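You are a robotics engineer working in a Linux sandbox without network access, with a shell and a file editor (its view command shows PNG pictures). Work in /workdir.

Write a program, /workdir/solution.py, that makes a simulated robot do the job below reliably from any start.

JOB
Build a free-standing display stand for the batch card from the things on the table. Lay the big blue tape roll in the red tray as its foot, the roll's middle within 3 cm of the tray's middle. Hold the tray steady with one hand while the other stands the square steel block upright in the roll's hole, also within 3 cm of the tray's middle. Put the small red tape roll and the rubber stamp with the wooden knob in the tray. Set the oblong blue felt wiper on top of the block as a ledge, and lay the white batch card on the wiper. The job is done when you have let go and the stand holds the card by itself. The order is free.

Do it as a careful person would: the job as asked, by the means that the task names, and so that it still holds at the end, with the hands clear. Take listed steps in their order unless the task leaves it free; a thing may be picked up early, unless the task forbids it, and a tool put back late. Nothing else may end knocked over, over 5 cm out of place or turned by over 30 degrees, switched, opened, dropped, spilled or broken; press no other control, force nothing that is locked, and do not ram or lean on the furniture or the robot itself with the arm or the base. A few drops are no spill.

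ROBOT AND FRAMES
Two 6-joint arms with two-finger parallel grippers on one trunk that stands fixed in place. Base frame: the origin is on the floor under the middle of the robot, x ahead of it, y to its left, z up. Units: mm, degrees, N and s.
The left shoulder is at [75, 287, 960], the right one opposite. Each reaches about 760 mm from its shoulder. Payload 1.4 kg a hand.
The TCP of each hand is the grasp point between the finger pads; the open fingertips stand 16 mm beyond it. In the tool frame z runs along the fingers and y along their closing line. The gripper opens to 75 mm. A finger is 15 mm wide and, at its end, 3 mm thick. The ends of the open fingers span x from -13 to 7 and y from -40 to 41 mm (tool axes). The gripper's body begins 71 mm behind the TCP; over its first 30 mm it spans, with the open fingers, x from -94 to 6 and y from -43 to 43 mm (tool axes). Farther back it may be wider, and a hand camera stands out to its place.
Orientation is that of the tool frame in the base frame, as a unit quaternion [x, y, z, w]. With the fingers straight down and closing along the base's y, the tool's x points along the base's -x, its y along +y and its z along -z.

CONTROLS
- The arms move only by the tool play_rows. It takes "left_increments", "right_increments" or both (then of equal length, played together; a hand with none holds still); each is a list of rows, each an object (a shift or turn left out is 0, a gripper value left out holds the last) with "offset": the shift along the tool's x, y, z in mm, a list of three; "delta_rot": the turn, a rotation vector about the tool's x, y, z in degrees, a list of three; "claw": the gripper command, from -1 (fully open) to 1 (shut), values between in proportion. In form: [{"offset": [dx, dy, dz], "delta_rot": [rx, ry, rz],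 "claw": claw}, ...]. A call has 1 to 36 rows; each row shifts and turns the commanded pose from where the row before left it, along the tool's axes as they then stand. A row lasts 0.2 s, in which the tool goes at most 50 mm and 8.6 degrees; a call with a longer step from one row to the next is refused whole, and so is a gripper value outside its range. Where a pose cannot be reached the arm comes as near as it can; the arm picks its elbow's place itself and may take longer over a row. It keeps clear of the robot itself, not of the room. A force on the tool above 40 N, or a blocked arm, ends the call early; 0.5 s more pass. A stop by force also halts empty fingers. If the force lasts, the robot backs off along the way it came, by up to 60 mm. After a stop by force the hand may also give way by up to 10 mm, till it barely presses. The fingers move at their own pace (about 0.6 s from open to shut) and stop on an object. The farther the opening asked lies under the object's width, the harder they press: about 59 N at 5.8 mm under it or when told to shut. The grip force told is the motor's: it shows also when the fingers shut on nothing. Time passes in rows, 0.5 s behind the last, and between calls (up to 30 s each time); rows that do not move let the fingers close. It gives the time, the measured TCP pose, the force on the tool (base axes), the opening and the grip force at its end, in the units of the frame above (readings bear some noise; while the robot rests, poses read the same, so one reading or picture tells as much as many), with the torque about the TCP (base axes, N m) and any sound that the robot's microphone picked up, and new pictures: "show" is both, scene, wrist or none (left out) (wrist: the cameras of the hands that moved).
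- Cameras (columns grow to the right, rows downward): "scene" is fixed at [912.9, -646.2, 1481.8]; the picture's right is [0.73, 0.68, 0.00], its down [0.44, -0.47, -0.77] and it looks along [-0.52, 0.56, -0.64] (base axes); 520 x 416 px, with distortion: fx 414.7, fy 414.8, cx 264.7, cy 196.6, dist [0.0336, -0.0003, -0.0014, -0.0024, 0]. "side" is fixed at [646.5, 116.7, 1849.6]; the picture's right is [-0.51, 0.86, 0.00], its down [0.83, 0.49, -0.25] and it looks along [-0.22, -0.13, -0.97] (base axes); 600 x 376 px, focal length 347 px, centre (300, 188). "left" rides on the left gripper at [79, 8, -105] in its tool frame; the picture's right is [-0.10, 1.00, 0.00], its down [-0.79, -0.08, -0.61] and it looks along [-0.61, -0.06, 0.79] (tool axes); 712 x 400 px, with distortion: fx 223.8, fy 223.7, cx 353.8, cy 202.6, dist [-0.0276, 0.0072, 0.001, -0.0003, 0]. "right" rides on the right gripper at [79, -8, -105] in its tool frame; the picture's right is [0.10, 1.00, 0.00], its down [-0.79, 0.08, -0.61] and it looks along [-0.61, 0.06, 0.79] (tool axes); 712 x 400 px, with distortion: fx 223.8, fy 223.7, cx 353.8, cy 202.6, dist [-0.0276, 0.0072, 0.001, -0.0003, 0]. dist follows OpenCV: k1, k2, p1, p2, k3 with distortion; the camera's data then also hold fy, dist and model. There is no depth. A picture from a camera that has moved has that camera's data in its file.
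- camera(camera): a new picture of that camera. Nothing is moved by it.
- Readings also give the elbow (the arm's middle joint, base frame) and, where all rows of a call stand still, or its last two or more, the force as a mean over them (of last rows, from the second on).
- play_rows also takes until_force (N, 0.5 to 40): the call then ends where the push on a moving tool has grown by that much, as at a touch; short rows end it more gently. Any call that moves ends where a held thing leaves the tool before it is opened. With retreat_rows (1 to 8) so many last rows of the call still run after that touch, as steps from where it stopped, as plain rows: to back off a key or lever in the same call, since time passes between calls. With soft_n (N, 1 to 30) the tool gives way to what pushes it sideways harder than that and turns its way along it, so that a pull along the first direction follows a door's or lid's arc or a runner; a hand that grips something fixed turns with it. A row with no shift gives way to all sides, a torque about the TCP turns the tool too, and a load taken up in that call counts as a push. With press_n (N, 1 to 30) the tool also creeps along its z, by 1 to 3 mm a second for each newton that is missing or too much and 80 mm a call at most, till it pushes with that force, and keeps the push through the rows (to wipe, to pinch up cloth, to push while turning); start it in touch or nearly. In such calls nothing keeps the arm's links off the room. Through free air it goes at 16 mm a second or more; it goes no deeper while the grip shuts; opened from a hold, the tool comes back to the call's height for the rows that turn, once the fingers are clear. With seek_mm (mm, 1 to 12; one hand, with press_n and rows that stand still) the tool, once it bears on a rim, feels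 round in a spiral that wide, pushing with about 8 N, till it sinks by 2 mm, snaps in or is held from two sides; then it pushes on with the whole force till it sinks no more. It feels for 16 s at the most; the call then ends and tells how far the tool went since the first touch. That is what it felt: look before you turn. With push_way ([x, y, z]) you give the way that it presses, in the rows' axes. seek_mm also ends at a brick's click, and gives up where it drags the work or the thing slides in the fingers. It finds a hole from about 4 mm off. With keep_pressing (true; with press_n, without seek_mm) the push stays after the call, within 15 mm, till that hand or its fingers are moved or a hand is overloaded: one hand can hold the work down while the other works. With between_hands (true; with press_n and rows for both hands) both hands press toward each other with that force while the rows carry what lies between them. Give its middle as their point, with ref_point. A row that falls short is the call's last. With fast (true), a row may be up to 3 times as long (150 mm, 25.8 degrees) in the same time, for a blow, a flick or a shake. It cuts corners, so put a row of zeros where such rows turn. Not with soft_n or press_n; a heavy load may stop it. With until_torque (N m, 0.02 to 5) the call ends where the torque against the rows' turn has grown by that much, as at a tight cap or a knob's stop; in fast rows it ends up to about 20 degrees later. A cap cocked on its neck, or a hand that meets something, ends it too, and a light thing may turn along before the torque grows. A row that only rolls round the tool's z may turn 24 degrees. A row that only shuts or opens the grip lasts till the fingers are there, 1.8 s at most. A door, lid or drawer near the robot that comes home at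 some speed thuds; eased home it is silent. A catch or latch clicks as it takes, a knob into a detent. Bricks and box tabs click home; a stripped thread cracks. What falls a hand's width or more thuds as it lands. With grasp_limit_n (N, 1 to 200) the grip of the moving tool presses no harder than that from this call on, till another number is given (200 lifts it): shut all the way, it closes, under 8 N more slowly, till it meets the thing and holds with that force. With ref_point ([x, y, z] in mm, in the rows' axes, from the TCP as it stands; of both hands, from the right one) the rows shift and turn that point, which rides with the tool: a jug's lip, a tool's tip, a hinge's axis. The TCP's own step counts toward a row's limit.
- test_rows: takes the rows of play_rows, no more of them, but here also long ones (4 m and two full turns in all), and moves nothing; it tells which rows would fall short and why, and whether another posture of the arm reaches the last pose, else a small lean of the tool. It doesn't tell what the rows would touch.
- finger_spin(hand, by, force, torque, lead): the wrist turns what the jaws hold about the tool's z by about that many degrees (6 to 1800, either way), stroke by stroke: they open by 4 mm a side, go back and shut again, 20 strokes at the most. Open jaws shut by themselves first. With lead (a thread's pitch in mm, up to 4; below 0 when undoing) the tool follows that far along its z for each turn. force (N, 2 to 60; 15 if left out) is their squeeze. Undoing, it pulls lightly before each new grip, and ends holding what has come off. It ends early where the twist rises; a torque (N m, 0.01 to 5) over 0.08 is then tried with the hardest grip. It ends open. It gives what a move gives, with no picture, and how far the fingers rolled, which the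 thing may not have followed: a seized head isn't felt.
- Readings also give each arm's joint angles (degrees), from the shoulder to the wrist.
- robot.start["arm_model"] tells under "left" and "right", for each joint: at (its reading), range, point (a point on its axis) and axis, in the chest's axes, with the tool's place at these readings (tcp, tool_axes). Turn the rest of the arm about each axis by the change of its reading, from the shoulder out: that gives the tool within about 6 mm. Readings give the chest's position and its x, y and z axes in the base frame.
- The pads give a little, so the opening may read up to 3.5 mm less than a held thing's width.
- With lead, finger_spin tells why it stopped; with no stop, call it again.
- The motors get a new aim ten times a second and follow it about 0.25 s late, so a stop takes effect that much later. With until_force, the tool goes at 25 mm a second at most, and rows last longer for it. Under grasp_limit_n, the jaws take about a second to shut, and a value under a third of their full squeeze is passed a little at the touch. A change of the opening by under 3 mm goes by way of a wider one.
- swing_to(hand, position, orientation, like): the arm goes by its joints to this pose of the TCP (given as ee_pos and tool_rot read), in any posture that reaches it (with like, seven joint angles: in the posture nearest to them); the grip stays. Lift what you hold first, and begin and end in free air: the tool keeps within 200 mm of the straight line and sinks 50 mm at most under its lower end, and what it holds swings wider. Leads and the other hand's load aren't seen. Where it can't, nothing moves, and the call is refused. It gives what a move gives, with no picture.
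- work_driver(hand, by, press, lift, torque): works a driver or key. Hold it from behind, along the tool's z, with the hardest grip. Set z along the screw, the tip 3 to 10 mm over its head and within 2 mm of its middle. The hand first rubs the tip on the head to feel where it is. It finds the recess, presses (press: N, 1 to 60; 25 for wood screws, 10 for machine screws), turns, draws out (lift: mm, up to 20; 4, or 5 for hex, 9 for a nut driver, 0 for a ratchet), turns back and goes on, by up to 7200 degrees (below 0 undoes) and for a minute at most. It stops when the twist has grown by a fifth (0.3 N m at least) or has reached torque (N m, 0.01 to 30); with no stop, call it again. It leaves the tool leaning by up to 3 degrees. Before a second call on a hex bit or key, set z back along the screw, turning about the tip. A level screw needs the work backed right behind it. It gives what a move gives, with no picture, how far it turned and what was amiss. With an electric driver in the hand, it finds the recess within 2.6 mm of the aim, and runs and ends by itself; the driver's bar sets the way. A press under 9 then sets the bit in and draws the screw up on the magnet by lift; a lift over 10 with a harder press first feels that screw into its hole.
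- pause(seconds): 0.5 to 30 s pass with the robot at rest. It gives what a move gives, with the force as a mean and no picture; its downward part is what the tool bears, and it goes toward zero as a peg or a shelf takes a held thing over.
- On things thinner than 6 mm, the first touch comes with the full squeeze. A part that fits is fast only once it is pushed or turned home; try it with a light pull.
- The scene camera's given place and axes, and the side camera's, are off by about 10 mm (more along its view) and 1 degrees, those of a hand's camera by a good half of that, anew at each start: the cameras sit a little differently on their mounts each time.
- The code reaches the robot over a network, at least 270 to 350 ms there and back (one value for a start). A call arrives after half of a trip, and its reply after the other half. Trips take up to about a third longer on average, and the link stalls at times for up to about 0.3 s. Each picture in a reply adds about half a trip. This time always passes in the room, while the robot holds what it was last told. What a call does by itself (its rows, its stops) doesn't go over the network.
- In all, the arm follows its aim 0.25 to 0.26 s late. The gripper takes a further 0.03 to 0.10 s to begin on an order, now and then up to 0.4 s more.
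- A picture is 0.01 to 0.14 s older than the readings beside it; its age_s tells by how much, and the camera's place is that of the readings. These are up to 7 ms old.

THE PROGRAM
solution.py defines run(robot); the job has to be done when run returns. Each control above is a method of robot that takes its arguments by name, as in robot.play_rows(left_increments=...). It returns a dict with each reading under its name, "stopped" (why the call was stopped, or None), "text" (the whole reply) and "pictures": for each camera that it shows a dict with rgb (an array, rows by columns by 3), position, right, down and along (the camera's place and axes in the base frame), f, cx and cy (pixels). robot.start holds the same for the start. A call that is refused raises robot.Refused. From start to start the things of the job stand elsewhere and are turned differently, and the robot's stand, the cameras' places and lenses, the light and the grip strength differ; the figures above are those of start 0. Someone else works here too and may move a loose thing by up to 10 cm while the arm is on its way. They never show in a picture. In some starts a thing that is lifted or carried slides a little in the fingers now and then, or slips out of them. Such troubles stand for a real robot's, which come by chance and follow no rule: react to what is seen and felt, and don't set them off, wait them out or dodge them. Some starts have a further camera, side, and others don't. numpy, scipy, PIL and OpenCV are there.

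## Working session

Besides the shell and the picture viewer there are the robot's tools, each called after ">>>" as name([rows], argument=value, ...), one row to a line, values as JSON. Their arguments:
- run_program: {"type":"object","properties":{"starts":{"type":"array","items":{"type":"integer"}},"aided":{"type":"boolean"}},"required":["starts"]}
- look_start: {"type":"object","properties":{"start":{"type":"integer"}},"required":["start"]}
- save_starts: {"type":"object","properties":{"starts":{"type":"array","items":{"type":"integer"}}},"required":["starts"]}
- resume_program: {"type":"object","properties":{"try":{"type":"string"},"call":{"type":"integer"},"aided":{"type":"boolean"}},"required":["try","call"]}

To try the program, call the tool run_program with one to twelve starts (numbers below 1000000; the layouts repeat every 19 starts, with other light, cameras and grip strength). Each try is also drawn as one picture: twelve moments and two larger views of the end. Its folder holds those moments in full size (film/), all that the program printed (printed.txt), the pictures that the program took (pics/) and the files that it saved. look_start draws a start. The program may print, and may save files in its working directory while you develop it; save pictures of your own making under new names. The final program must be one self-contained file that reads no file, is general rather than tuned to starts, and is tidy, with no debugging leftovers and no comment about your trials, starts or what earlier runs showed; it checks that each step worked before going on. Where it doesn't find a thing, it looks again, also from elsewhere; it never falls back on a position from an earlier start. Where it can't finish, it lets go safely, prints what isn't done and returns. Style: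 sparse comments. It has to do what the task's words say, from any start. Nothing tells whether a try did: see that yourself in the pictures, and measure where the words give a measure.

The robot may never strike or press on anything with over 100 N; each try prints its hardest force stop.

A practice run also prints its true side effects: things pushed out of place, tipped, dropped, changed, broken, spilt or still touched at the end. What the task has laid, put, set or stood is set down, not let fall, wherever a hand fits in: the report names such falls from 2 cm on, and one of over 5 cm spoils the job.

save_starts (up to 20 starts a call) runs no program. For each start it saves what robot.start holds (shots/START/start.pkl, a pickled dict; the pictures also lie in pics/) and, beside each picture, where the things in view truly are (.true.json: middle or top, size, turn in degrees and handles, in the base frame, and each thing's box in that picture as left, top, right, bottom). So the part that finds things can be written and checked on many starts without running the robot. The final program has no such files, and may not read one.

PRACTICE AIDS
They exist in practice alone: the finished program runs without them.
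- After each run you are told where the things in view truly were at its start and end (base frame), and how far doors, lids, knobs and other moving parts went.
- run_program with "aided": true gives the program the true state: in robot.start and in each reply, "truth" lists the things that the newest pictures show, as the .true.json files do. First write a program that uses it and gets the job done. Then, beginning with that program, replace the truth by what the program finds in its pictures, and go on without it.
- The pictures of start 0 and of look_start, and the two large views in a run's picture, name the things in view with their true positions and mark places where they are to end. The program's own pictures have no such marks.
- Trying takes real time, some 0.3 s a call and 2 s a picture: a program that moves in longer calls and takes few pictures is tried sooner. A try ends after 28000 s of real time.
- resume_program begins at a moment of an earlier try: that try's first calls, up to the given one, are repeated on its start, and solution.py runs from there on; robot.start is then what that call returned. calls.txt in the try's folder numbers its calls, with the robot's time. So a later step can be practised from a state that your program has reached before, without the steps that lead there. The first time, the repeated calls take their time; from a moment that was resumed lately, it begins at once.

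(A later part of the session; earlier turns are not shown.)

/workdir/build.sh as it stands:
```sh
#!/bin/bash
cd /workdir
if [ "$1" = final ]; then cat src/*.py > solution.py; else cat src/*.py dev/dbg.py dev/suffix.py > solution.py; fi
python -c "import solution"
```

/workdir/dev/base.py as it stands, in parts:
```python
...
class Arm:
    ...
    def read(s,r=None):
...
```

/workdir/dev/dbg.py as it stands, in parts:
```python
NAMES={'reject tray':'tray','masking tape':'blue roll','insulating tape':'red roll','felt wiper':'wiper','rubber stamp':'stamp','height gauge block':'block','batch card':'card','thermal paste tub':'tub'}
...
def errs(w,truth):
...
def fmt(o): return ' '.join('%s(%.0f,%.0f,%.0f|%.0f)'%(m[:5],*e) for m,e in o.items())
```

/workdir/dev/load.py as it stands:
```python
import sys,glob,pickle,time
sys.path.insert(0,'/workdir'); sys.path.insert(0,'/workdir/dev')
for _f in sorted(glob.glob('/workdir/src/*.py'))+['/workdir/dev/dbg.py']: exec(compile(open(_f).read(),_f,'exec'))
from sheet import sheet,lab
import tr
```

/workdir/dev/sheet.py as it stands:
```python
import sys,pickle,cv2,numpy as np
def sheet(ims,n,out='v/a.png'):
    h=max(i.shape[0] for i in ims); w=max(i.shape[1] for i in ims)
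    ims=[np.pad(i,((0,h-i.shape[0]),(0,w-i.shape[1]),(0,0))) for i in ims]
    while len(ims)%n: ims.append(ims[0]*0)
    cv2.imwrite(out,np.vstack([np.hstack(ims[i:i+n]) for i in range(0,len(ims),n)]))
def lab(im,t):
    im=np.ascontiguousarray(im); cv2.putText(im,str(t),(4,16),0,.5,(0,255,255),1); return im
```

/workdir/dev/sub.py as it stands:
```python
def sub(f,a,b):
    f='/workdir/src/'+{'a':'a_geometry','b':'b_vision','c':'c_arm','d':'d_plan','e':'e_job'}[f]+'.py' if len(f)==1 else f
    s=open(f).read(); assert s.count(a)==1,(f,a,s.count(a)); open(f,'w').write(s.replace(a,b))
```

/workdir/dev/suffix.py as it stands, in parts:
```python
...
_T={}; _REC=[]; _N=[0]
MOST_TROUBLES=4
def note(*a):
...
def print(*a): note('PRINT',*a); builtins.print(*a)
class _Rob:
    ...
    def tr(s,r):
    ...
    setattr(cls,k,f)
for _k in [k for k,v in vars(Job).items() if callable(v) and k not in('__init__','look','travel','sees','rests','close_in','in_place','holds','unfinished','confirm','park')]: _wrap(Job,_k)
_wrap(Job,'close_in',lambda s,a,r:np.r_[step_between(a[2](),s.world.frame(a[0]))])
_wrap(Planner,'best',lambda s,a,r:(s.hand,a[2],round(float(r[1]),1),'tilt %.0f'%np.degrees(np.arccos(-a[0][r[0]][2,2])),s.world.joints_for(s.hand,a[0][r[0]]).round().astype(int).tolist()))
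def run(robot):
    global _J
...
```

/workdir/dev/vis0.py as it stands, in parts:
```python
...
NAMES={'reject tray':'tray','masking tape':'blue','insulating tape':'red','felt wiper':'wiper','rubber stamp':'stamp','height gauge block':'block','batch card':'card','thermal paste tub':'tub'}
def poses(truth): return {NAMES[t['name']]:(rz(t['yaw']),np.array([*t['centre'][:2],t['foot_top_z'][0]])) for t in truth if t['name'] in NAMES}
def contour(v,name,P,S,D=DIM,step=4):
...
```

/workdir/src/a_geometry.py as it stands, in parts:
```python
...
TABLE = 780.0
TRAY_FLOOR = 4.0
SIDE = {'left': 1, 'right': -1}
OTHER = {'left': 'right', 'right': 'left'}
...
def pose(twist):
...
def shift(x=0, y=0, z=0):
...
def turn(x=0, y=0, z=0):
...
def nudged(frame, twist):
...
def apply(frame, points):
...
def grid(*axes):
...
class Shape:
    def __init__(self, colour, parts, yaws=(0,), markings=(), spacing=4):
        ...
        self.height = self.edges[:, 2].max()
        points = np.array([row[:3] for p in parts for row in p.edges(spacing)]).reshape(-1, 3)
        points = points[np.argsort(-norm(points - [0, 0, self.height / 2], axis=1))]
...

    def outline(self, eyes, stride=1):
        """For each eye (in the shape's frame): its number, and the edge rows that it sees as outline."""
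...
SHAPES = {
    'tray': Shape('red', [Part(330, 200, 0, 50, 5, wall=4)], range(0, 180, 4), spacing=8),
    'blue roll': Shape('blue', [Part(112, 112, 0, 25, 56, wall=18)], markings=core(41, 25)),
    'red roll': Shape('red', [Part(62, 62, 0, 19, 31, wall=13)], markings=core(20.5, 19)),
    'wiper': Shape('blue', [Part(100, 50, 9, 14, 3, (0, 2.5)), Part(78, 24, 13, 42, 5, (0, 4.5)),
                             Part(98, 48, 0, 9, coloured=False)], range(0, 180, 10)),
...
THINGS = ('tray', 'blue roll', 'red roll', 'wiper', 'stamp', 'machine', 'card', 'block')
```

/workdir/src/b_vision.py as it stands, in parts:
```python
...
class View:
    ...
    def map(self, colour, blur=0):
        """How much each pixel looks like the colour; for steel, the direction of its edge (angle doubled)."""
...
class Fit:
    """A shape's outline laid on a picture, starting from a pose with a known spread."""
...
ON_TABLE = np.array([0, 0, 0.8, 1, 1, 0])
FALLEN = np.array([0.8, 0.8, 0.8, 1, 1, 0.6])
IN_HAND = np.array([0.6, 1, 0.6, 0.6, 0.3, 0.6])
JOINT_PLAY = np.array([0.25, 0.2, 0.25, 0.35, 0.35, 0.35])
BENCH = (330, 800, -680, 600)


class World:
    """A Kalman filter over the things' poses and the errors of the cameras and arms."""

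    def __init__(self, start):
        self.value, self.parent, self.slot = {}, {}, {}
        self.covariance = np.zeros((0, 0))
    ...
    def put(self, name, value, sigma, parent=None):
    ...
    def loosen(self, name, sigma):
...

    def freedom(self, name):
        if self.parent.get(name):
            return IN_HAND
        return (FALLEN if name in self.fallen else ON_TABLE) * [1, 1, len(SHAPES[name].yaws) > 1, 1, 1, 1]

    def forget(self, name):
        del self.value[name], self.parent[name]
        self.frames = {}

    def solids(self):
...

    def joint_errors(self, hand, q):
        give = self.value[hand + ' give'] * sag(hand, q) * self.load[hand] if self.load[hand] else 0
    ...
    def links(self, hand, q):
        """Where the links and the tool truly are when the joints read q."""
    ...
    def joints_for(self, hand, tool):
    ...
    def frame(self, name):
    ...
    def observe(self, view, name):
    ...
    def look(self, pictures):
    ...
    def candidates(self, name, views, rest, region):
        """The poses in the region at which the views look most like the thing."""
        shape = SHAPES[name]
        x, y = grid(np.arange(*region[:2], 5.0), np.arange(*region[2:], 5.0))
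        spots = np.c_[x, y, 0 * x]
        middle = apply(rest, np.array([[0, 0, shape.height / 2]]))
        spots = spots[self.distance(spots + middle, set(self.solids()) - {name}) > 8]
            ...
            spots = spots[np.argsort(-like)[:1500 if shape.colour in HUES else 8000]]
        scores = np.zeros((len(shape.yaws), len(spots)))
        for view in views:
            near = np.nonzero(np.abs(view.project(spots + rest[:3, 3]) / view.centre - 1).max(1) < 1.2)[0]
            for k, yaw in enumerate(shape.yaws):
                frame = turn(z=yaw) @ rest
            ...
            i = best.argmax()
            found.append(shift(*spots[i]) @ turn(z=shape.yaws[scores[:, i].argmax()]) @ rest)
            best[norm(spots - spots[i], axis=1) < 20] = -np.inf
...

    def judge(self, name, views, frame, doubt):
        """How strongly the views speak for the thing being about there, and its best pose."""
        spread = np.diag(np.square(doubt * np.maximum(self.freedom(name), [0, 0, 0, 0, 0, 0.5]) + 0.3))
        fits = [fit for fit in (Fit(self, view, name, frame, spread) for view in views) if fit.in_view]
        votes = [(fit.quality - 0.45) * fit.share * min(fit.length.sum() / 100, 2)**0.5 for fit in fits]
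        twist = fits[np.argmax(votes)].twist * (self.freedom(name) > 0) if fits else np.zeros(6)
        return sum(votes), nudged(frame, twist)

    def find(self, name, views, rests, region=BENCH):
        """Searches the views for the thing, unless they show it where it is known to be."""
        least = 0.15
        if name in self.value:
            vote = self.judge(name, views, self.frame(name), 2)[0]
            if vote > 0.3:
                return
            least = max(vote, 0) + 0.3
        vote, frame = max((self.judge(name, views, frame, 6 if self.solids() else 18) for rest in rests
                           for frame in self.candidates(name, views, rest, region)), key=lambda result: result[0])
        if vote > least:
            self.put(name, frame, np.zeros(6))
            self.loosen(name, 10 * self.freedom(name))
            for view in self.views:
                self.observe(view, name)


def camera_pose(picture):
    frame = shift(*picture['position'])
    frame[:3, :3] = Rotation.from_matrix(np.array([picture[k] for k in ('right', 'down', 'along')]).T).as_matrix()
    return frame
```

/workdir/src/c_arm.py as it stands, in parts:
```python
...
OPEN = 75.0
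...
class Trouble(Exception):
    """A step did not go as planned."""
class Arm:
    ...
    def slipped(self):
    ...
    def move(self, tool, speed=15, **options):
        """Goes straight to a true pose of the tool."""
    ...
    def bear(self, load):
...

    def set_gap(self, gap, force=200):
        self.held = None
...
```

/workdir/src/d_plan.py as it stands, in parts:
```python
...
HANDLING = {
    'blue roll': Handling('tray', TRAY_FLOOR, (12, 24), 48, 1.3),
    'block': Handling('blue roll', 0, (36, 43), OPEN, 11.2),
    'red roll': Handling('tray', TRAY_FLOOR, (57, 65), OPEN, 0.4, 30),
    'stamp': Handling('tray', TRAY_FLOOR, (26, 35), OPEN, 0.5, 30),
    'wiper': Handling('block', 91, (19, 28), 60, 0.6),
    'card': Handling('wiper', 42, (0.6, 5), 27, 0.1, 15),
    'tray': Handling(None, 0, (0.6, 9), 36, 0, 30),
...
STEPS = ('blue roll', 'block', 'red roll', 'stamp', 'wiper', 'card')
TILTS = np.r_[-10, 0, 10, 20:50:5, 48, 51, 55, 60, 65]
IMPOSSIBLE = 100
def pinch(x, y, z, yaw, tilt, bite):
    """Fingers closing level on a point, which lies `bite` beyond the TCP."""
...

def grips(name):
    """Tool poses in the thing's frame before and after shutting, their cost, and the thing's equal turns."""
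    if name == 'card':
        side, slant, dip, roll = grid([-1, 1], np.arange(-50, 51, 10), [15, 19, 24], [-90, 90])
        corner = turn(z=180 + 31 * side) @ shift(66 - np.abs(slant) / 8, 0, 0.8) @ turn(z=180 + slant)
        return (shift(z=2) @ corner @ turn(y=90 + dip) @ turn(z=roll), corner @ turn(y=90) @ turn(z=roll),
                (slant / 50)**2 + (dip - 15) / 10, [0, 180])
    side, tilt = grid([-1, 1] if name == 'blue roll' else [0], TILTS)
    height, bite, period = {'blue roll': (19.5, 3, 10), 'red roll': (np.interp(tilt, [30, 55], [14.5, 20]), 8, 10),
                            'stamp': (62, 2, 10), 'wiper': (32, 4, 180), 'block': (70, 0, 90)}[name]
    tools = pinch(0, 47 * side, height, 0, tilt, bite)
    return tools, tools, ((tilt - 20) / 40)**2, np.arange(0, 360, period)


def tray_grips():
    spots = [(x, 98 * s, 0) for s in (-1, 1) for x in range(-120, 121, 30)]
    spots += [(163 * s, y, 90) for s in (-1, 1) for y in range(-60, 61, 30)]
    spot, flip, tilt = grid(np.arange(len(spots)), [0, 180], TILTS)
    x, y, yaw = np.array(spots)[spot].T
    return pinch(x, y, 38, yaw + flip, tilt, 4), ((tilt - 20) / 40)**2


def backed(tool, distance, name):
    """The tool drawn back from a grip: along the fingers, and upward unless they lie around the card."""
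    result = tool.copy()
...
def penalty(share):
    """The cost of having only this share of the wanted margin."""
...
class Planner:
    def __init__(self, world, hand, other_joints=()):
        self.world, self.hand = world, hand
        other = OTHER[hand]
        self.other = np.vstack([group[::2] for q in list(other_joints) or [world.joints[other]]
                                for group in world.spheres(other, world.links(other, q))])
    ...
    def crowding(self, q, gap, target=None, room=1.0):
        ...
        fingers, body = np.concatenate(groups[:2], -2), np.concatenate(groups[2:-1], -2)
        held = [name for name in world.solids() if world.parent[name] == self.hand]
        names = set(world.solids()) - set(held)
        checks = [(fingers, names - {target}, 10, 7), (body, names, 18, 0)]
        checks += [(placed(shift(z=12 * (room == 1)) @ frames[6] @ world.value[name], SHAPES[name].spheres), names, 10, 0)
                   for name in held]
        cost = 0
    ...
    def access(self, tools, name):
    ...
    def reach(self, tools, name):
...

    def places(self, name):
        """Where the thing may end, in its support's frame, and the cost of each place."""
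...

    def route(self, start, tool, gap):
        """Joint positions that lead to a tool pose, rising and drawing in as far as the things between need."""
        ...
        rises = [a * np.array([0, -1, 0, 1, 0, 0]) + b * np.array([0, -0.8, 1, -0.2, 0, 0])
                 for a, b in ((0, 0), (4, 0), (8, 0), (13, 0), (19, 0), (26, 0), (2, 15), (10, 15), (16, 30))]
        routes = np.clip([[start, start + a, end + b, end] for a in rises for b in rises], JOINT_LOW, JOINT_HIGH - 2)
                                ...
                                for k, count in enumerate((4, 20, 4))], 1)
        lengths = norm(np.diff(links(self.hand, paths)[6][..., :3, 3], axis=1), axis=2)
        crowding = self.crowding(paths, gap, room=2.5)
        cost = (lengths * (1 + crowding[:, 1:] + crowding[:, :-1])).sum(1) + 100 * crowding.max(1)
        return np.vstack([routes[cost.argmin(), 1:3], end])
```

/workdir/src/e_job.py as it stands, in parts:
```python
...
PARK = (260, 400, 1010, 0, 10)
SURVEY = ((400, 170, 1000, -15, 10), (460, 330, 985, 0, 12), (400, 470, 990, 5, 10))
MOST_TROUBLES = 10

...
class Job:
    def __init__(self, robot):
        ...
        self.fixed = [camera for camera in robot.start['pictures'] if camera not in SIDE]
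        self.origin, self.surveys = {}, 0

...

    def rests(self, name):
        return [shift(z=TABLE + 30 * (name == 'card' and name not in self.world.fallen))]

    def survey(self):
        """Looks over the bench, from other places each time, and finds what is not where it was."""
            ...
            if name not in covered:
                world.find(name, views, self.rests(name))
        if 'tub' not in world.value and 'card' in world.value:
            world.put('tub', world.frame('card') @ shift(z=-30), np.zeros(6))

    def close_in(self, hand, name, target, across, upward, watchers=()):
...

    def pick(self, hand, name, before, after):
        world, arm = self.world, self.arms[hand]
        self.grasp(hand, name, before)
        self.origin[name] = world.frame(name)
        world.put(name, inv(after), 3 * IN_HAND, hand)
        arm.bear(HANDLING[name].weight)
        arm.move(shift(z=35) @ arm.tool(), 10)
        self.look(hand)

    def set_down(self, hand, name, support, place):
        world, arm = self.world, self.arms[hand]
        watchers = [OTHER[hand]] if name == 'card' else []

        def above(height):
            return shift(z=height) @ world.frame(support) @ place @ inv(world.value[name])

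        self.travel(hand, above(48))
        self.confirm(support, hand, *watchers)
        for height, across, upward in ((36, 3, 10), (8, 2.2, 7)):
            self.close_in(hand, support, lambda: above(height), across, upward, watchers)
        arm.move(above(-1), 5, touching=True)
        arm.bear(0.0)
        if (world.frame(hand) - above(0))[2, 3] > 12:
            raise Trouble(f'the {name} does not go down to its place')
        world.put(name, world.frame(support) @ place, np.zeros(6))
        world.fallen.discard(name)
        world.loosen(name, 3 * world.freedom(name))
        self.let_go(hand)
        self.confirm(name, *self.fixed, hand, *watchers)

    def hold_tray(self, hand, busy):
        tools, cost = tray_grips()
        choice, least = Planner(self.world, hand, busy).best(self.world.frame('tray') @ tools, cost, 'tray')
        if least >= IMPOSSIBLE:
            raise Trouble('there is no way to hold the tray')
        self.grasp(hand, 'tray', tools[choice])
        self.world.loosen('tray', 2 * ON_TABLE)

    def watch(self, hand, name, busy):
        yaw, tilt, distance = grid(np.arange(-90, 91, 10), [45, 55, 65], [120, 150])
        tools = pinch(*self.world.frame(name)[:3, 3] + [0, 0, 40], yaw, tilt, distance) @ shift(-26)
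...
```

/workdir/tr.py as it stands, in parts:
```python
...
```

```bash
cd /workdir && for d in runs/013_start*; do echo -n "$d "; grep "swing" $d/log.txt | sed 's/.*gap //' | awk '{if(NR==1){a=$2;g=$1}; if(!m||$2<m)m=$2; if($2>M)M=$2} END{print NR,g,a,m,M}'; done; python dev/lg.py 012_start5 16 1 'block' 'PRINT Trouble: the block has left|left the tool' | cut -c1-170; grep -h -i "slip\|slid \|drop\|fell" runs/012_start5/*.txt | head -5 | cut -c1-200; ls runs/012_start5 | grep -v "^L[0-9]\|^look"
```

```text
runs/013_start10 0    
runs/013_start11 0    
runs/013_start13 26 39.7 51.7 51.4 52.6
runs/013_start14 25 40.2 52.1 51.4 52.7
runs/013_start15 27 40.0 50.5 49.9 51.1
runs/013_start16 23 40.3 60.1 59.5 60.5
runs/013_start17 27 39.9 54.8 54.3 55.5
runs/013_start18 30 39.8 58.1 57.3 58.6
runs/013_start4 26 39.9 58.1 57.5 58.6
runs/013_start6 24 40.1 60.3 59.4 60.6
runs/013_start7 26 39.8 59.8 59.5 60.6
runs/013_start8 27 40.4 55.8 55.2 56.6
--
 L50 le:block 0.80/455/0 | block(4,-1,0|-0)
 .. close_in [-0.6 -0.1 0.1 0.1 0.1 0.2] 0.4s
#173 t299.4 left 3 pos [593 214 859] q [-14 37 93 6 22 -22] lag [-0. -0. 0. -0. -0. 0.1] mm [0. 0.5 -0.2] F [-1 -1 1] gap 39.9
#174 t300.5 left swing pos [593 215 860] q [-14 37 93 6 22 -22] lag [-0. 0.2 0. -0. -0.1 0.1] mm [0.4 0.7 1.7] F [-5 1 -3] gap 39.9
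#175 t301.6 left swing pos [594 215 862] q [-14 37 93 6 22 -22] lag [-0. 0.3 0. 0.1 -0.1 0.1] mm [0.9 0.5 2.8] F [4 -2 -5] gap 39.9
#176 t302.6 left swing pos [594 215 862] q [-14 37 93 6 22 -22] lag [-0. 0.4 0.1 -0. -0.1 0.1] mm [1.2 0.5 4.1] F [-5 1 -9] gap 39.9
#177 t303.7 left swing pos [596 214 865] q [-14 37 93 6 22 -22] lag [-0. 0.4 0.1 0.4 -0.2 0.2] mm [2.6 0.3 5.1] F [-4 0 -13] gap 39.9
#178 t304.8 left swing pos [595 214 866] q [-14 37 93 6 22 -22] lag [-0.1 -2.7 -2.8 6.2 -0.2 0.2] mm [3. 0.3 -27.8] F [8 -3 -14] gap 39.9
#179 t305.9 left swing pos [595 214 886] q [-14 35 91 9 22 -22] lag [-0.1 -0.8 -1.3 3.2 -0.2 0.2] mm [3.4 0.2 -8. ] F [-1 1 -15] gap 39.9
#180 t306.9 left swing pos [594 214 895] q [-14 34 90 11 22 -22] lag [-0.1 0.2 -0.4 1.2 -0.2 0.2] mm [2.3 0.5 2.1] F [4 -2 -15] gap 39.9
 L51 le:block 0.95/313/1 | block(3,-1,1|-1)
 .. best ('left', 'block', 0.0, 'tilt 46', [-31, 57, 57, 16, -1, 3]) 0.0s
>> set_down ['left', 'block', 'blue roll']
#182 t308.9 left swing pos [591 215 906] q [-14 32 90 13 22 -22] lag [-16.9 22.7 -39.9 11.6 -23.3 25.2] mm [-20.9 248.9 -10.1] F [1 -1 -14] gap 39.9
#183 t310.0 left swing pos [582 218 940] q [-14 28 90 17 22 -22] lag [-16.9 27.3 -39.4 7.2 -23.3 25.2] mm [-30.3 251.3 23.8] F [-1 0 -16] gap 39.9
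#184 t311.7 left swing pos [620 186 1015] q [-16 27 82 12 21 -20] lag [-14.9 28.4 -32.1 12.3 -21.8 22.3] mm [7.2 219. 99.1] F [4 -1 0] gap 0.0
PRINT Trouble: the block has left the fingers
>> free_hands []
>> let_go ['right', 'tray']
#185 t313.6 right 3 pos [576 -187 818] q [13 57 57 47 -7 14] lag [0. -0.2 -0.6 0.6 0. -0.2] mm [-1. -0.2 -4.2] F [-1 0 0] gap 35.6
 ODD #185 play_rows stopped in row 1 (left hand): the held thing left the tool; the commanded pose is now the measured one []
PRINT Trouble: stopped in row 1 (left hand): the held thing left the tool; the commanded pose is now the measured one
>> free_hands []
calls.txt
film
film.png
log.txt
pics
printed.txt
rec.pkl
solution.py
```

```bash
cd /workdir && cat dev/sh.py && cat > dev/t9.py <<'E'
exec(open('/workdir/dev/load.py').read())
def wload(run,n):
    d=pickle.load(open('/workdir/runs/%s/look%03d.pkl'%(run,n),'rb')); w=World.__new__(World); w.__dict__.update(d['state']); w.views=[]; w.frames={}; return w,d
if __name__=='__main__':
    w,d=wload('013_start11',28); print(fmt(errs(w,d['truth'].values()))); print(w.frame('machine')[:3,3],w.frame('block')[:3,3],w.value['left offsets'],w.value['left base'][:3,3])
    P=Planner(w,'left',[joints_for('right',station('right',*PARK))]); R=[]
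    for op in (75,60):
      HANDLING['block'].opening=op
      for z in (70,80):
        for bite in (0,7):
            yaw,tilt=grid([0,90,180,270],np.arange(0,80,5)); T=w.frame('block')@pinch(0,0,z,yaw,tilt,bite)
            r=P.reach(T,'block'); a=P.access(T,'block')
            for y in (0,90,180,270):
                i=np.argmin(r+a+1e4*(yaw!=y))
                if r[i]+a[i]<200: print(op,z,bite,y,tilt[i],'r%.1f a%.1f'%(r[i],a[i]),w.joints_for('left',T[i]).round())
E
python dev/t9.py
```

```text
import sys,glob,cv2; sys.path.insert(0,'dev')
from sheet import *
d=glob.glob('runs/'+sys.argv[1])[0]; fs=[]
for a in sys.argv[2:]:
    n,_,c=a.partition(':'); fs+=sorted(glob.glob(f'{d}/L{int(n):03d}_{c}*.jpg'))
sheet([lab(cv2.imread(f),f.split('/')[-1][:-4]) for f in fs],2 if len(fs)<7 else 3)
blue (2,5,0|0) tray(3,4,-0|-1) block(5,5,0|-0) red r(4,8,0|0) stamp(1,3,-0|-0) wiper(2,3,-0|0) card(4,8,-0|-0) tub(6,9,0|0)
[ 713.  -432.9  780. ] [703.8 191.5 780. ] [-0.4  0.8 -0.5 -2.6  1.2  4. ] [288.4 301.6 966.9]
75 70 0 0 70 r3.9 a34.9 [-20.  77.  33.  19.  54. -36.]
75 70 0 270 25 r169.2 a0.0 [ -8.  78.  14.  71. -17.  35.]
75 70 7 0 70 r2.9 a17.0 [-20.  75.  36.  18.  55. -36.]
75 70 7 270 25 r169.2 a0.0 [ -7.  77.  14.  72. -17.  35.]
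75 80 0 0 70 r4.5 a31.3 [-20.  77.  32.  20.  54. -36.]
75 80 0 270 25 r169.2 a0.0 [ -8.  77.  14.  72. -17.  35.]
75 80 7 0 70 r3.3 a16.3 [-20.  75.  36.  19.  55. -36.]
75 80 7 270 25 r169.2 a0.0 [ -7.  76.  14.  73. -17.  35.]
60 70 0 0 70 r3.9 a54.0 [-20.  77.  33.  19.  54. -36.]
60 70 0 270 25 r169.2 a0.0 [ -8.  78.  14.  71. -17.  35.]
60 70 7 0 70 r2.9 a24.1 [-20.  75.  36.  18.  55. -36.]
60 70 7 270 25 r169.2 a0.0 [ -7.  77.  14.  72. -17.  35.]
60 80 0 0 70 r4.5 a50.4 [-20.  77.  32.  20.  54. -36.]
60 80 0 270 25 r169.2 a0.0 [ -8.  77.  14.  72. -17.  35.]
60 80 7 0 70 r3.3 a23.4 [-20.  75.  36.  19.  55. -36.]
60 80 7 270 25 r169.2 a0.0 [ -7.  76.  14.  73. -17.  35.]
```

View /workdir/runs/013_start11/film.png

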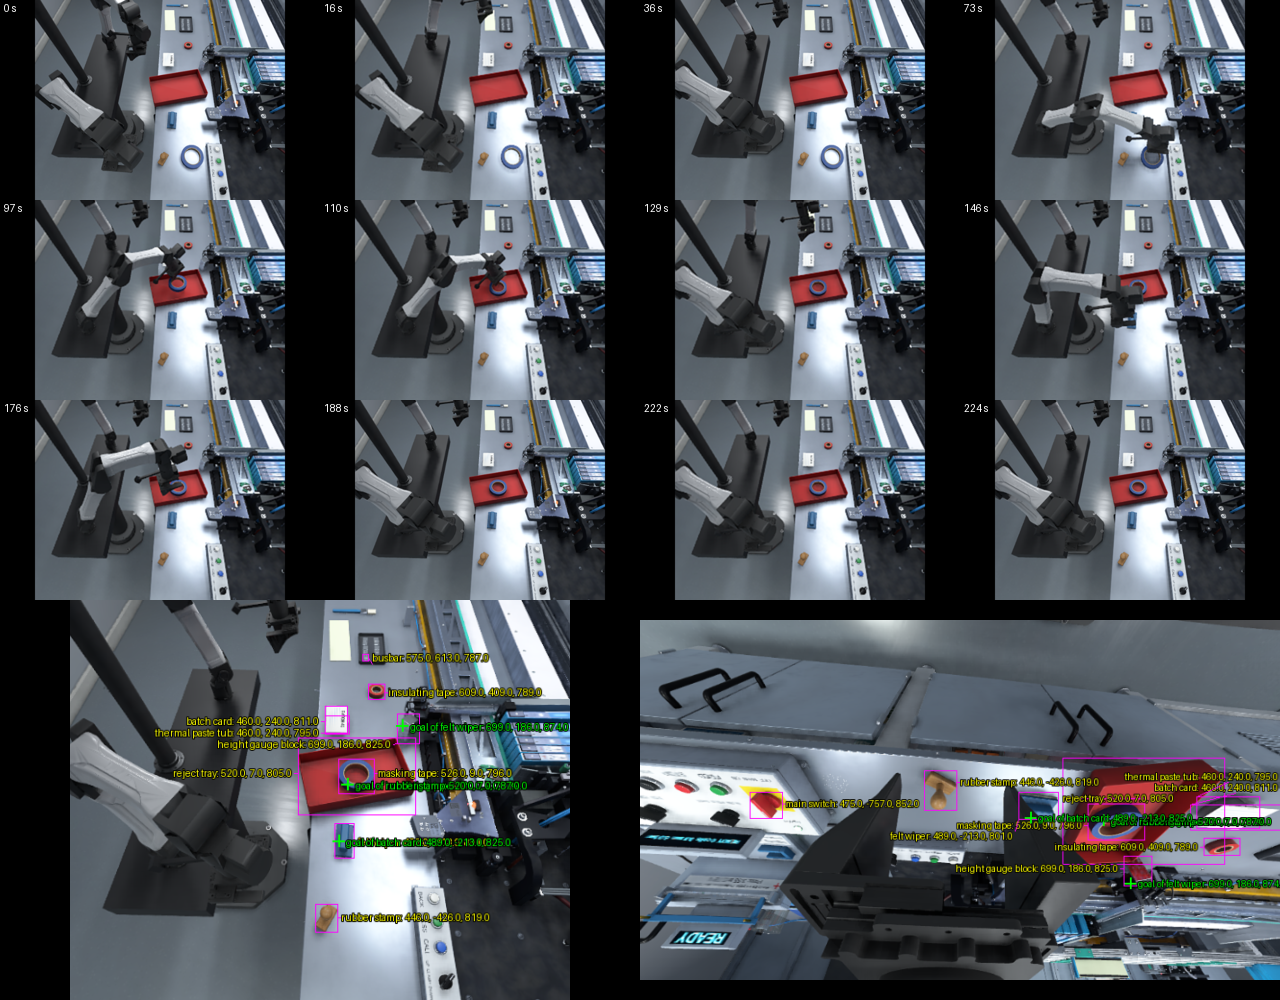

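```bash
cd /workdir && python - <<'E'
exec(open('/workdir/dev/sub.py').read())
def cut(f,a,b,new):
    f='/workdir/src/'+{'a':'a_geometry','b':'b_vision','c':'c_arm','d':'d_plan','e':'e_job'}[f]+'.py'
    s=open(f).read(); assert s.count(a)==1,(a,s.count(a)); i=s.index(a); j=s.index(b,i) if b else len(s); open(f,'w').write(s[:i]+new+s[j:])
open('/workdir/dev/sub.py','a').write('''def cut(f,a,b,new):
    f='/workdir/src/'+{'a':'a_geometry','b':'b_vision','c':'c_arm','d':'d_plan','e':'e_job'}[f]+'.py' if len(f)==1 else f
    s=open(f).read(); assert s.count(a)==1,(a,s.count(a)); i=s.index(a); j=s.index(b,i) if b else len(s); open(f,'w').write(s[:i]+new+s[j:])
''')
# ---- geometry
sub('a',"""    def outline(self, eyes, stride=1):""",'''    def resting(self, lean, level):
        """The pose with the middle over the origin and the lowest point at that level."""
        frame = turn(x=lean) @ shift(z=-self.height / 2)
        return shift(z=level - apply(frame, self.corners)[:, 2].min()) @ frame

    def outline(self, eyes, stride=1):''')
sub('a',"""        points = np.array([row[:3] for p in parts""","""        self.corners = np.array([point for p in parts for point in p.hull.points])
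        points = np.array([row[:3] for p in parts""")
# ---- vision
sub('b',"BENCH = (330, 800, -680, 600)","BENCH = (330, 800, -680, 600)\nFALLEN_RESTS = ((0, 0), (0, 27), (25, 0), (55, 0), (73, 0), (90, 0), (90, 27))")
sub('b',"self.value, self.parent, self.slot = {}, {}, {}","self.value, self.parent, self.slot, self.last = {}, {}, {}, {}")
sub('b',"""    def freedom(self, name):
        if self.parent.get(name):
            return IN_HAND
        return (FALLEN if name in self.fallen else ON_TABLE) * [1, 1, len(SHAPES[name].yaws) > 1, 1, 1, 1]

    def forget(self, name):
        del self.value[name], self.parent[name]
""","""    def freedom(self, name):
        return IN_HAND if self.parent.get(name) else freedom(name, name in self.fallen)

    def forget(self, name):
        self.last[name] = self.frame(name)
        del self.value[name], self.parent[name]
""")
sub('b','''class World:
''','''def freedom(name, fallen):
    return FALLEN if fallen else ON_TABLE * [1, 1, len(SHAPES[name].yaws) > 1, 1, 1, 1]


class World:
''')
sub('b',"""    def joint_errors(self, hand, q):""","""    def in_tray(self, points):
        return (np.abs(apply(inv(self.frame('tray')), points)) < SHAPES['tray'].parts[0].half)[..., :2].all(-1)

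    def joint_errors(self, hand, q):""")
sub('b',"""        spots = np.c_[x, y, 0 * x]
""","""        spots = np.c_[x, y, np.full(len(x), TABLE)]
        if name != 'tray' and 'tray' in self.value:
            spots[:, 2] += TRAY_FLOOR * self.in_tray(spots)
""")
sub('b',"""        shape = SHAPES[name]
        x, y = grid""","""        shape = SHAPES[name]
        yaws = shape.yaws if rest[2, 2] > 0.99 else range(0, 360, 12)
        x, y = grid""")
s=open('/workdir/src/b_vision.py').read()
s=s.replace("np.zeros((len(shape.yaws), len(spots)))","np.zeros((len(yaws), len(spots)))").replace("enumerate(shape.yaws)","enumerate(yaws)").replace("shape.yaws[scores","yaws[scores")
open('/workdir/src/b_vision.py','w').write(s)
cut('b',"    def judge(self","def camera_pose",'''    def judge(self, name, views, frame, doubt):
        """How strongly the views speak for the thing being about there, and its best pose."""
        spread = np.diag(np.square(np.maximum(doubt, [0, 0, 0, 0, 0, doubt[3] / 2]) + 0.3))
        fits = [fit for fit in (Fit(self, view, name, frame, spread) for view in views) if fit.in_view]
        votes = [(fit.quality - 0.45) * fit.share * min(fit.length.sum() / 100, 2)**0.5 for fit in fits]
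        twist = fits[np.argmax(votes)].twist * (doubt > 0) if fits else np.zeros(6)
        return sum(votes), nudged(frame, twist)

    def find(self, name, views):
        """Searches the views for the thing, unless they show it where it is known to be."""
        known = None
        if name in self.value:
            known = self.judge(name, views, self.frame(name), 2 * self.freedom(name))[0]
            if known > 0.3:
                return
            self.last[name] = self.frame(name)
        searches = [((0, SHAPES['tub'].height * (name == 'card')), BENCH, False)]
        if name in self.last:
            region = np.repeat(self.last[name][:2, 3], 2) + [-150, 150, -150, 150]
            searches += [(rest, region, True) for rest in FALLEN_RESTS]
        found = []
        for rest, region, fallen in searches:
            for frame in self.candidates(name, views, SHAPES[name].resting(*rest), region):
                vote, frame = self.judge(name, views, frame, (6 if self.solids() else 18) * freedom(name, fallen))
                found.append((vote * (0.85 if fallen else 1), frame, fallen))
        vote, frame, fallen = max(found, key=lambda result: result[0])
        if vote > (0.15 if known is None else max(known, 0) + 0.3):
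            self.lay(name, frame, 10, fallen)
            for view in self.views:
                self.observe(view, name)
        elif known is not None and known < -0.3:
            self.forget(name)

    def lay(self, name, frame, doubt, fallen=False):
        self.put(name, frame, doubt * freedom(name, fallen))
        self.fallen = self.fallen | {name} if fallen else self.fallen - {name}


''')
# ---- plan
sub('d',"""TILTS = np.r_[-10, 0, 10, 20:50:5, 48, 51, 55, 60, 65]""","""TILTS = np.r_[-10, 0, 10, 20:50:5, 48, 51, 55:80:5]""")
sub('d',"(0.6, 5), 27","(0.6, 9), 27")
cut('d',"def grips(name):","def tray_grips",'''def grips(name):
    """Tool poses in the thing's frame before and after shutting, and their cost."""
    if name == 'card':
        side, slant, dip, roll = grid([-1, 1], np.arange(-50, 51, 10), [15, 19, 24], [-90, 90])
        corner = turn(z=180 + 31 * side) @ shift(66 - np.abs(slant) / 8, 0, 0.8) @ turn(z=180 + slant)
        return (shift(z=2) @ corner @ turn(y=90 + dip) @ turn(z=roll), corner @ turn(y=90) @ turn(z=roll),
                (slant / 50)**2 + (dip - 15) / 10)
    side, bite, tilt = grid([-47, 47] if name == 'blue roll' else [0],
                            {'blue roll': [3], 'red roll': [8], 'stamp': [2], 'wiper': [4], 'block': [0, 8]}[name],
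                            np.r_[-70:-10:10, TILTS] if name in ('block', 'stamp') else TILTS)
    height = {'blue roll': 19.5, 'red roll': np.interp(tilt, [30, 55], [14.5, 20]), 'stamp': 62, 'wiper': 32,
              'block': np.interp(tilt, [55, 75], [70, 76])}[name]
    tools = pinch(0, side, height, 0, tilt, bite)
    return tools, tools, ((tilt - 20) / 40)**2 + 2 * (bite > bite.min())


def symmetries(name):
    turns = turn(z=np.arange(0, 360, {'wiper': 180, 'card': 180, 'block': 90}.get(name, 10)))
    if name in ('block', 'blue roll', 'red roll'):
        return np.vstack([turns, shift(z=SHAPES[name].height) @ turn(x=180) @ turns])
    return turns


''')
cut('d',"    def places(self, name):","    def route(",'''    def places(self, name, support):
        """Where the thing may go, in its support's frame (with none: aside on the bench), and each place's cost."""
        world, others = self.world, set(self.world.solids()) - {name}
        spots, cost = np.zeros((1, 3)), np.zeros(1)
        if support is None:
            spots = np.stack(grid(world.frame('tray')[0, 3] + [-30, 10, 50], np.arange(-450, 451, 30), [TABLE]), 1)
            spots = spots[~world.in_tray(spots)]
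            cost = penalty((world.distance(spots + [0, 0, 25], others) - 55) / 40)
            cost += norm(spots - world.frame(name)[:3, 3], axis=1) / 300
        elif name == 'blue roll':
            spots = np.stack(grid([-6, 0, 6], [-6, 0, 6], [0]), 1)
            cost = norm(spots, axis=1) / 5
        elif support == 'tray':
            spots = np.stack(grid(np.arange(-120, 121, 12), np.arange(-52, 53, 13), [0]), 1)
            room = world.distance(apply(world.frame('tray'), spots + [0, 0, 15]), others) - 34
            keep = np.argsort(-room)[:50]
            spots, cost = spots[keep], penalty(room[keep] / 14)
        spots = spots + [0, 0, HANDLING[name].level if support else 0]
        spot, yaw = grid(np.arange(len(spots)), np.arange(0, 360, 10 if len(spots) > 9 else 5))
        return shift(*spots[spot].T) @ turn(z=yaw), cost[spot]

    def transfer(self, name, support):
        """The best grip for taking the thing and setting it down: cost, tool before and after shutting, at the end."""
        before, after, cost = grips(name)
        takes = symmetries(name) @ before[:, None]
        tools = self.world.frame(name) @ takes
        cost = cost[:, None] + self.reach(tools, name)
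        within = cost < IMPOSSIBLE
        if within.any():
            cost[within] += self.access(tools[within], name)
        places, place_cost = self.places(name, support)
        ends = (self.world.frame(support) @ places @ after[:, None]).reshape(-1, 4, 4)
        choice, least = self.best(ends, (cost.min(1)[:, None] + place_cost).ravel(), name)
        grip = choice // len(places)
        return least, takes[grip, cost[grip].argmin()], after[grip], ends[choice]

    def place(self, name, support):
        places, cost = self.places(name, support)
        choice, least = self.best(self.world.frame(support) @ places @ inv(self.world.value[name]), cost, name)
        if least >= IMPOSSIBLE:
            raise Trouble(f'there is no way to set the {name} down')
        return places[choice]

    def tray_grip(self):
        spots = [(x, 98 * s, 0) for s in (-1, 1) for x in range(-120, 121, 30)]
        spots += [(163 * s, y, 90) for s in (-1, 1) for y in range(-60, 61, 30)]
        spot, flip, tilt = grid(np.arange(len(spots)), [0, 180], TILTS)
        x, y, yaw = np.array(spots)[spot].T
        tools = pinch(x, y, 38, yaw + flip, tilt, 4)
        choice, least = self.best(self.world.frame('tray') @ tools, ((tilt - 20) / 40)**2, 'tray')
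        return least, tools[choice]

    def lookout(self, name):
        yaw, tilt, distance = grid(np.arange(-90, 91, 10), [45, 55, 65], [120, 150])
        tools = pinch(*self.world.frame(name)[:3, 3] + [0, 0, 40], yaw, tilt, distance) @ shift(-26)
        choice, least = self.best(tools, np.abs(tilt - 55) / 10 + distance / 60, name)
        return least, tools[choice]

''')
cut('d',"def tray_grips","def backed","")
sub('d',"""                 for a, b in ((0, 0), (4, 0), (8, 0), (13, 0), (19, 0), (26, 0), (2, 15), (10, 15), (16, 30))]""",
"""                 for a, b in zip((0, 2.5, 5, 8, 12, 18, 26, 0, 5, 10, 16), (0, 0, 0, 0, 0, 0, 0, 12, 12, 15, 30))]""")
sub('d',"""        lengths = norm(np.diff(links(self.hand, paths)[6][..., :3, 3], axis=1), axis=2)
        crowding = self.crowding(paths, gap, room=2.5)
""","""        points = links(self.hand, paths)[6][..., :3, 3]
        lengths = norm(np.diff(points, axis=1), axis=2)
        crowding = self.crowding(paths, gap, room=2.5)
        if self.held:
            crowding += (points[..., 2] - TABLE) / 100
""")
sub('d',"""        held = [name for name in world.solids() if world.parent[name] == self.hand]
        names = set(world.solids()) - set(held)
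""","""        names = set(world.solids()) - set(self.held)
""")
sub('d',"for name in held]","for name in self.held]")
sub('d',"""        other = OTHER[hand]
        self.other""","""        self.held = [name for name in world.solids() if world.parent[name] == hand]
        other = OTHER[hand]
        self.other""")
# ---- job
cut('e',"    def rests(self","    def survey","")
sub('e',"self.origin, self.surveys = {}, 0","self.origin, self.dropped, self.surveys = {}, set(), 0")
sub('e',"""                world.find(name, views, self.rests(name))
        if 'tub' not in world.value and 'card' in world.value:
            world.put('tub', world.frame('card') @ shift(z=-30), np.zeros(6))
""","""                world.find(name, views)
        if 'card' in world.value and 'card' not in world.fallen and not self.in_place('card'):
            world.lay('tub', world.frame('card') @ shift(z=-SHAPES['tub'].height), 0)
""")
cut('e',"    def pick(self","def run(robot)",'''    def pick(self, hand, name, before, after):
        world, arm = self.world, self.arms[hand]
        self.grasp(hand, name, before)
        world.put(name, inv(after), 3 * IN_HAND, hand)
        self.origin[name] = world.frame(name)
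        arm.lift()
        self.look(hand)

    def set_down(self, hand, name, support):
        world, arm = self.world, self.arms[hand]
        place = Planner(world, hand).place(name, support)
        watchers = [OTHER[hand]] if name == 'card' else []

        def above(height):
            return shift(z=height) @ world.frame(support) @ place @ inv(world.value[name])

        self.travel(hand, above(48))
        self.confirm(support, hand, *watchers)
        for height, across, upward in ((36, 3, 10), (8, 2.2, 7)):
            self.close_in(hand, support, lambda: above(height), across, upward, watchers)
        arm.lower(above(0))
        if (world.frame(hand) - above(0))[2, 3] > 12:
            raise Trouble(f'the {name} does not go down to its place')
        world.lay(name, world.frame(support) @ place, 3)
        self.dropped.discard(name)
        self.let_go(hand)
        self.confirm(name, *self.fixed, hand, *watchers)

    def put_back(self, hand):
        arm, name = self.arms[hand], self.arms[hand].held
        tool = self.origin[name] @ inv(self.world.value[name])
        arm.lift()
        self.travel(hand, shift(z=40) @ tool)
        arm.move(shift(z=10) @ tool)
        arm.lower(tool)
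        self.world.forget(name)
        self.let_go(hand)

    def plan(self, name, support):
        """The cheapest way: cost, hand, its grip before and after shutting, and the other hand's part."""
        world, plans = self.world, []
        parked = {hand: joints_for(hand, station(hand, *PARK)) for hand in SIDE}
        for hand in SIDE:
            cost, before, after, end = Planner(world, hand, [parked[OTHER[hand]]]).transfer(name, support)
            busy = world.joints_for(hand, np.array([world.frame(name) @ before, end, shift(z=60) @ end]))
            helper, extra, part = Planner(world, OTHER[hand], [parked[hand], *busy]), 0, None
            if support == 'blue roll':
                extra, part = helper.tray_grip()
            if support == 'wiper':
                extra, part = helper.lookout(support)
            plans.append((cost + extra, hand, before, after, part))
        return min(plans, key=lambda plan: plan[0])

    def transfer(self, name, support):
        cost, hand, before, after, part = self.plan(name, support)
        if cost >= IMPOSSIBLE:
            print(f'There is no way to take the {name}.')
            return
        other = OTHER[hand]
        self.park(other)
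        if support == 'blue roll':
            self.park(hand)
            self.grasp(other, 'tray', part)
            self.world.loosen('tray', 2 * ON_TABLE)
        if support == 'wiper':
            self.park(hand)
            self.travel(other, part, OPEN)
            self.confirm(support, other)
        self.pick(hand, name, before, after)
        self.set_down(hand, name, support)
        if support == 'blue roll':
            self.let_go(other)

    def uncover(self, name):
        for upper in STEPS:
            if HANDLING[upper].support == name and self.in_place(upper):
                self.uncover(upper)
                self.transfer(upper, None)

    def bring(self, name):
        support = HANDLING[name].support
        self.uncover(name)
        cost = self.plan(name, support)[0]
        if cost > DETOUR and cost > DETOUR + self.plan(name, None)[0]:
            self.transfer(name, None)
        self.transfer(name, support)

    def free_hands(self):
        for hand, arm in sorted(self.arms.items(), key=lambda item: item[1].around == 'tray'):
            if arm.around and arm.held in (None, 'tray'):
                self.let_go(hand)
            elif arm.slipped():
                self.world.forget(arm.held)
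                self.dropped.add(arm.held)
                arm.held, arm.around, self.world.load[hand] = None, None, 0.0
            elif arm.held:
                self.put_back(hand)
        for hand in SIDE:
            self.park(hand)

    def in_place(self, name):
        world, handling = self.world, HANDLING[name]
        if name in self.dropped or not {name, handling.support, 'tray'} <= world.value.keys() or world.parent[name]:
            return False
        frame = inv(world.frame(handling.support)) @ world.frame(name)
        if frame[2, 2] < 0.99 or abs(frame[2, 3] - handling.level) > 8:
            return False
        if name in ('red roll', 'stamp'):
            return world.in_tray(world.frame(name)[:3, 3]).all()
        return norm(frame[:2, 3]) < 17

    def unfinished(self):
        return [name for name in STEPS if not self.in_place(name)]

    def build(self):
        self.survey()
        missing = [name for name in THINGS if name not in self.world.value]
        if missing and (self.surveys < 3 or 'tray' in missing):
            raise Trouble('not found: ' + ', '.join(missing))
        for name in STEPS:
            unfinished = self.unfinished()
            if name in unfinished and name not in missing and HANDLING[name].support not in unfinished:
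                self.bring(name)
        self.free_hands()
        if self.unfinished():
            raise Trouble('not in place: ' + ', '.join(self.unfinished()))
        self.confirm('card', *self.fixed)

    def run(self):
        world = self.world
        world.look(self.robot.start['pictures'])
        for name in THINGS[:5]:
            world.find(name, [view for view in world.views if view.camera in self.fixed])
        for attempt in range(MOST_ATTEMPTS + 3):
            try:
                if attempt:
                    self.free_hands()
                if attempt >= MOST_ATTEMPTS:
                    break
                self.build()
                print('The stand holds the card.')
                return
            except Trouble as trouble:
                print('Trouble:', trouble)
        print('Not done:', ', '.join(self.unfinished() or ['card']))


''')
sub('e',"MOST_TROUBLES = 10","DETOUR = 20\nMOST_ATTEMPTS = 10")
sub('c',"""    def set_gap(self""","""    def lift(self):
        self.bear(HANDLING[self.held].weight)
        self.move(shift(z=35) @ self.tool(), 10)

    def lower(self, tool):
        self.move(shift(z=-1) @ tool, 5, touching=True)
        self.bear(0.0)

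    def set_gap(self""")
sub('/workdir/dev/suffix.py',"MOST_TROUBLES=4","MOST_ATTEMPTS=5")
sub('/workdir/dev/suffix.py',"'confirm','park')","'confirm','park','plan','uncover','bring')")
E
cat > dev/t2.py <<'E'
exec(open('/workdir/dev/load.py').read())
def tw(s):
    st=tr.start(s); w=World(st)
    for t in tr.truth(s).values():
        m=NAMES.get(t['name'])
        if m: w.put(m,shift(*t['centre'][:2],t['foot_top_z'][0])@turn(z=t['yaw']),np.zeros(6))
    w.put('machine',shift(*w.frame('tub')[:3,3]+[250,-675,0]),np.zeros(6))
    for h in SIDE: w.joints[h]=joints_for(h,station(h,*PARK))
    J=Job.__new__(Job); J.world=w; return w,J
tilt=lambda T:np.degrees(np.arccos(-T[2,2]))
if __name__=='__main__':
  for s in map(int,sys.argv[1:]):
    w,J=tw(s); o=[]; t0=time.time()
    for m in STEPS:
        sup=HANDLING[m].support; c,h,b,a,p=J.plan(m,sup); T=w.frame(m)@b
        w.put(m,inv(a),np.zeros(6),h); P=Planner(w,h); F=w.frame(sup)@P.place(m,sup)
        q0=w.joints_for(h,shift(z=35)@T); r=np.vstack([q0,P.route(q0,shift(z=48)@F@a,None)]); path=np.vstack([np.linspace(r[k],r[k+1],10) for k in range(3)])
        o.append('%s %s %4.1f t%2.0f h%3.0f'%(m[:3],h[0],c,tilt(T),(w.links(h,path)[6]@inv(a))[:,2,3].max()-780))
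        w.put(m,F,np.zeros(6))
    print('%2d'%s,' | '.join(o),'%.0fs'%(time.time()-t0))
E
./build.sh && python dev/t2.py $(seq 0 18)
```

```text
 0 blu r  0.1 t30 h 92 | blo l  2.0 t51 h 83 | red l  0.2 t35 h 84 | sta r  0.0 t20 h 72 | wip r  1.6 t40 h163 | car l  4.4 t71 h229 4s
 1 blu r  0.2 t35 h 76 | blo l  0.5 t40 h 75 | red l  2.2 t51 h138 | sta r  0.2 t35 h147 | wip r  0.2 t35 h143 | car l  4.5 t71 h214 4s
 2 blu r  0.1 t30 h 74 | blo l  0.8 t45 h 75 | red l  0.0 t20 h 87 | sta r  0.0 t20 h 88 | wip r  1.3 t40 h143 | car l  4.5 t71 h229 4s
 3 blu r  0.0 t20 h 88 | blo l  3.6 t40 h 74 | red l  0.0 t20 h 84 | sta r  0.0 t20 h 79 | wip r  0.5 t20 h143 | car l  4.6 t71 h212 4s
 4 blu r  0.0 t20 h 76 | blo l  0.3 t20 h 71 | red l  0.0 t20 h 80 | sta r  0.1 t30 h 74 | wip r  0.1 t30 h143 | car l  5.0 t71 h227 4s
 5 blu r  0.5 t40 h 86 | blo l  0.7 t48 h 73 | red l  0.1 t30 h 92 | sta r  0.0 t25 h 72 | wip r  1.6 t45 h143 | car r  4.1 t71 h205 4s
 6 blu r  0.0 t20 h 84 | blo l  0.7 t40 h 74 | red l  0.0 t25 h 92 | sta r  0.0 t20 h 76 | wip r  0.0 t20 h143 | car l  4.2 t71 h205 4s
 7 blu r  0.0 t20 h 72 | blo l  0.7 t48 h 77 | red l  0.7 t40 h 69 | sta r  0.0 t20 h 78 | wip r  0.1 t20 h143 | car l  4.2 t71 h205 4s
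 8 blu r  0.0 t20 h 75 | blo l  0.8 t40 h 92 | red l  0.0 t20 h 90 | sta r  0.1 t35 h 74 | wip r  0.1 t30 h143 | car l  4.3 t71 h213 4s
 9 blu r  0.1 t30 h 91 | blo l  0.7 t51 h 77 | red l  0.8 t40 h103 | sta r  0.0 t20 h 72 | wip r  0.6 t40 h143 | car l  4.1 t71 h205 4s
10 blu r  0.0 t20 h 75 | blo l  0.7 t45 h 82 | red l  0.5 t40 h134 | sta r  0.0 t20 h 71 | wip r  0.7 t30 h143 | car l  4.2 t71 h229 4s
11 blu r  0.0 t25 h 75 | blo l 12.1 t65 h151 | red l  0.0 t25 h 84 | sta r  0.0 t20 h 84 | wip r  0.9 t35 h143 | car l  4.5 t71 h213 4s
12 blu r  0.8 t35 h 88 | blo l  3.3 t55 h 81 | red l  1.1 t48 h 78 | sta r  0.0 t20 h 88 | wip r  1.1 t35 h161 | car l  4.2 t71 h206 4s
13 blu r  0.0 t20 h 74 | blo l  0.6 t40 h 92 | red l  0.1 t30 h 74 | sta r  0.0 t20 h 86 | wip r  0.1 t30 h143 | car l  4.3 t71 h230 4s
14 blu r  0.9 t45 h 89 | blo l  0.7 t48 h 73 | red l  6.0 t51 h158 | sta r  1.0 t60 h118 | wip r  1.2 t51 h143 | car r  4.1 t71 h214 4s
15 blu r  0.0 t20 h 72 | blo l  0.6 t35 h 91 | red l  0.0 t20 h 88 | sta r  0.0 t20 h 80 | wip r  0.2 t25 h143 | car l  4.4 t71 h230 4s
16 blu r  1.3 t45 h 79 | blo l  1.1 t45 h 75 | red l  0.2 t35 h 90 | sta r  0.2 t35 h 76 | wip r  1.6 t51 h143 | car l  4.5 t71 h229 4s
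17 blu r  0.0 t25 h 95 | blo l  0.7 t48 h 72 | red l  0.3 t35 h117 | sta r  0.1 t30 h 81 | wip r  0.3 t30 h143 | car l  4.1 t71 h230 4s
18 blu r  0.1 t35 h 73 | blo l  1.6 t48 h 92 | red l  0.0 t25 h 90 | sta r  0.4 t45 h 75 | wip r  0.6 t45 h143 | car l  4.1 t71 h205 4s
```

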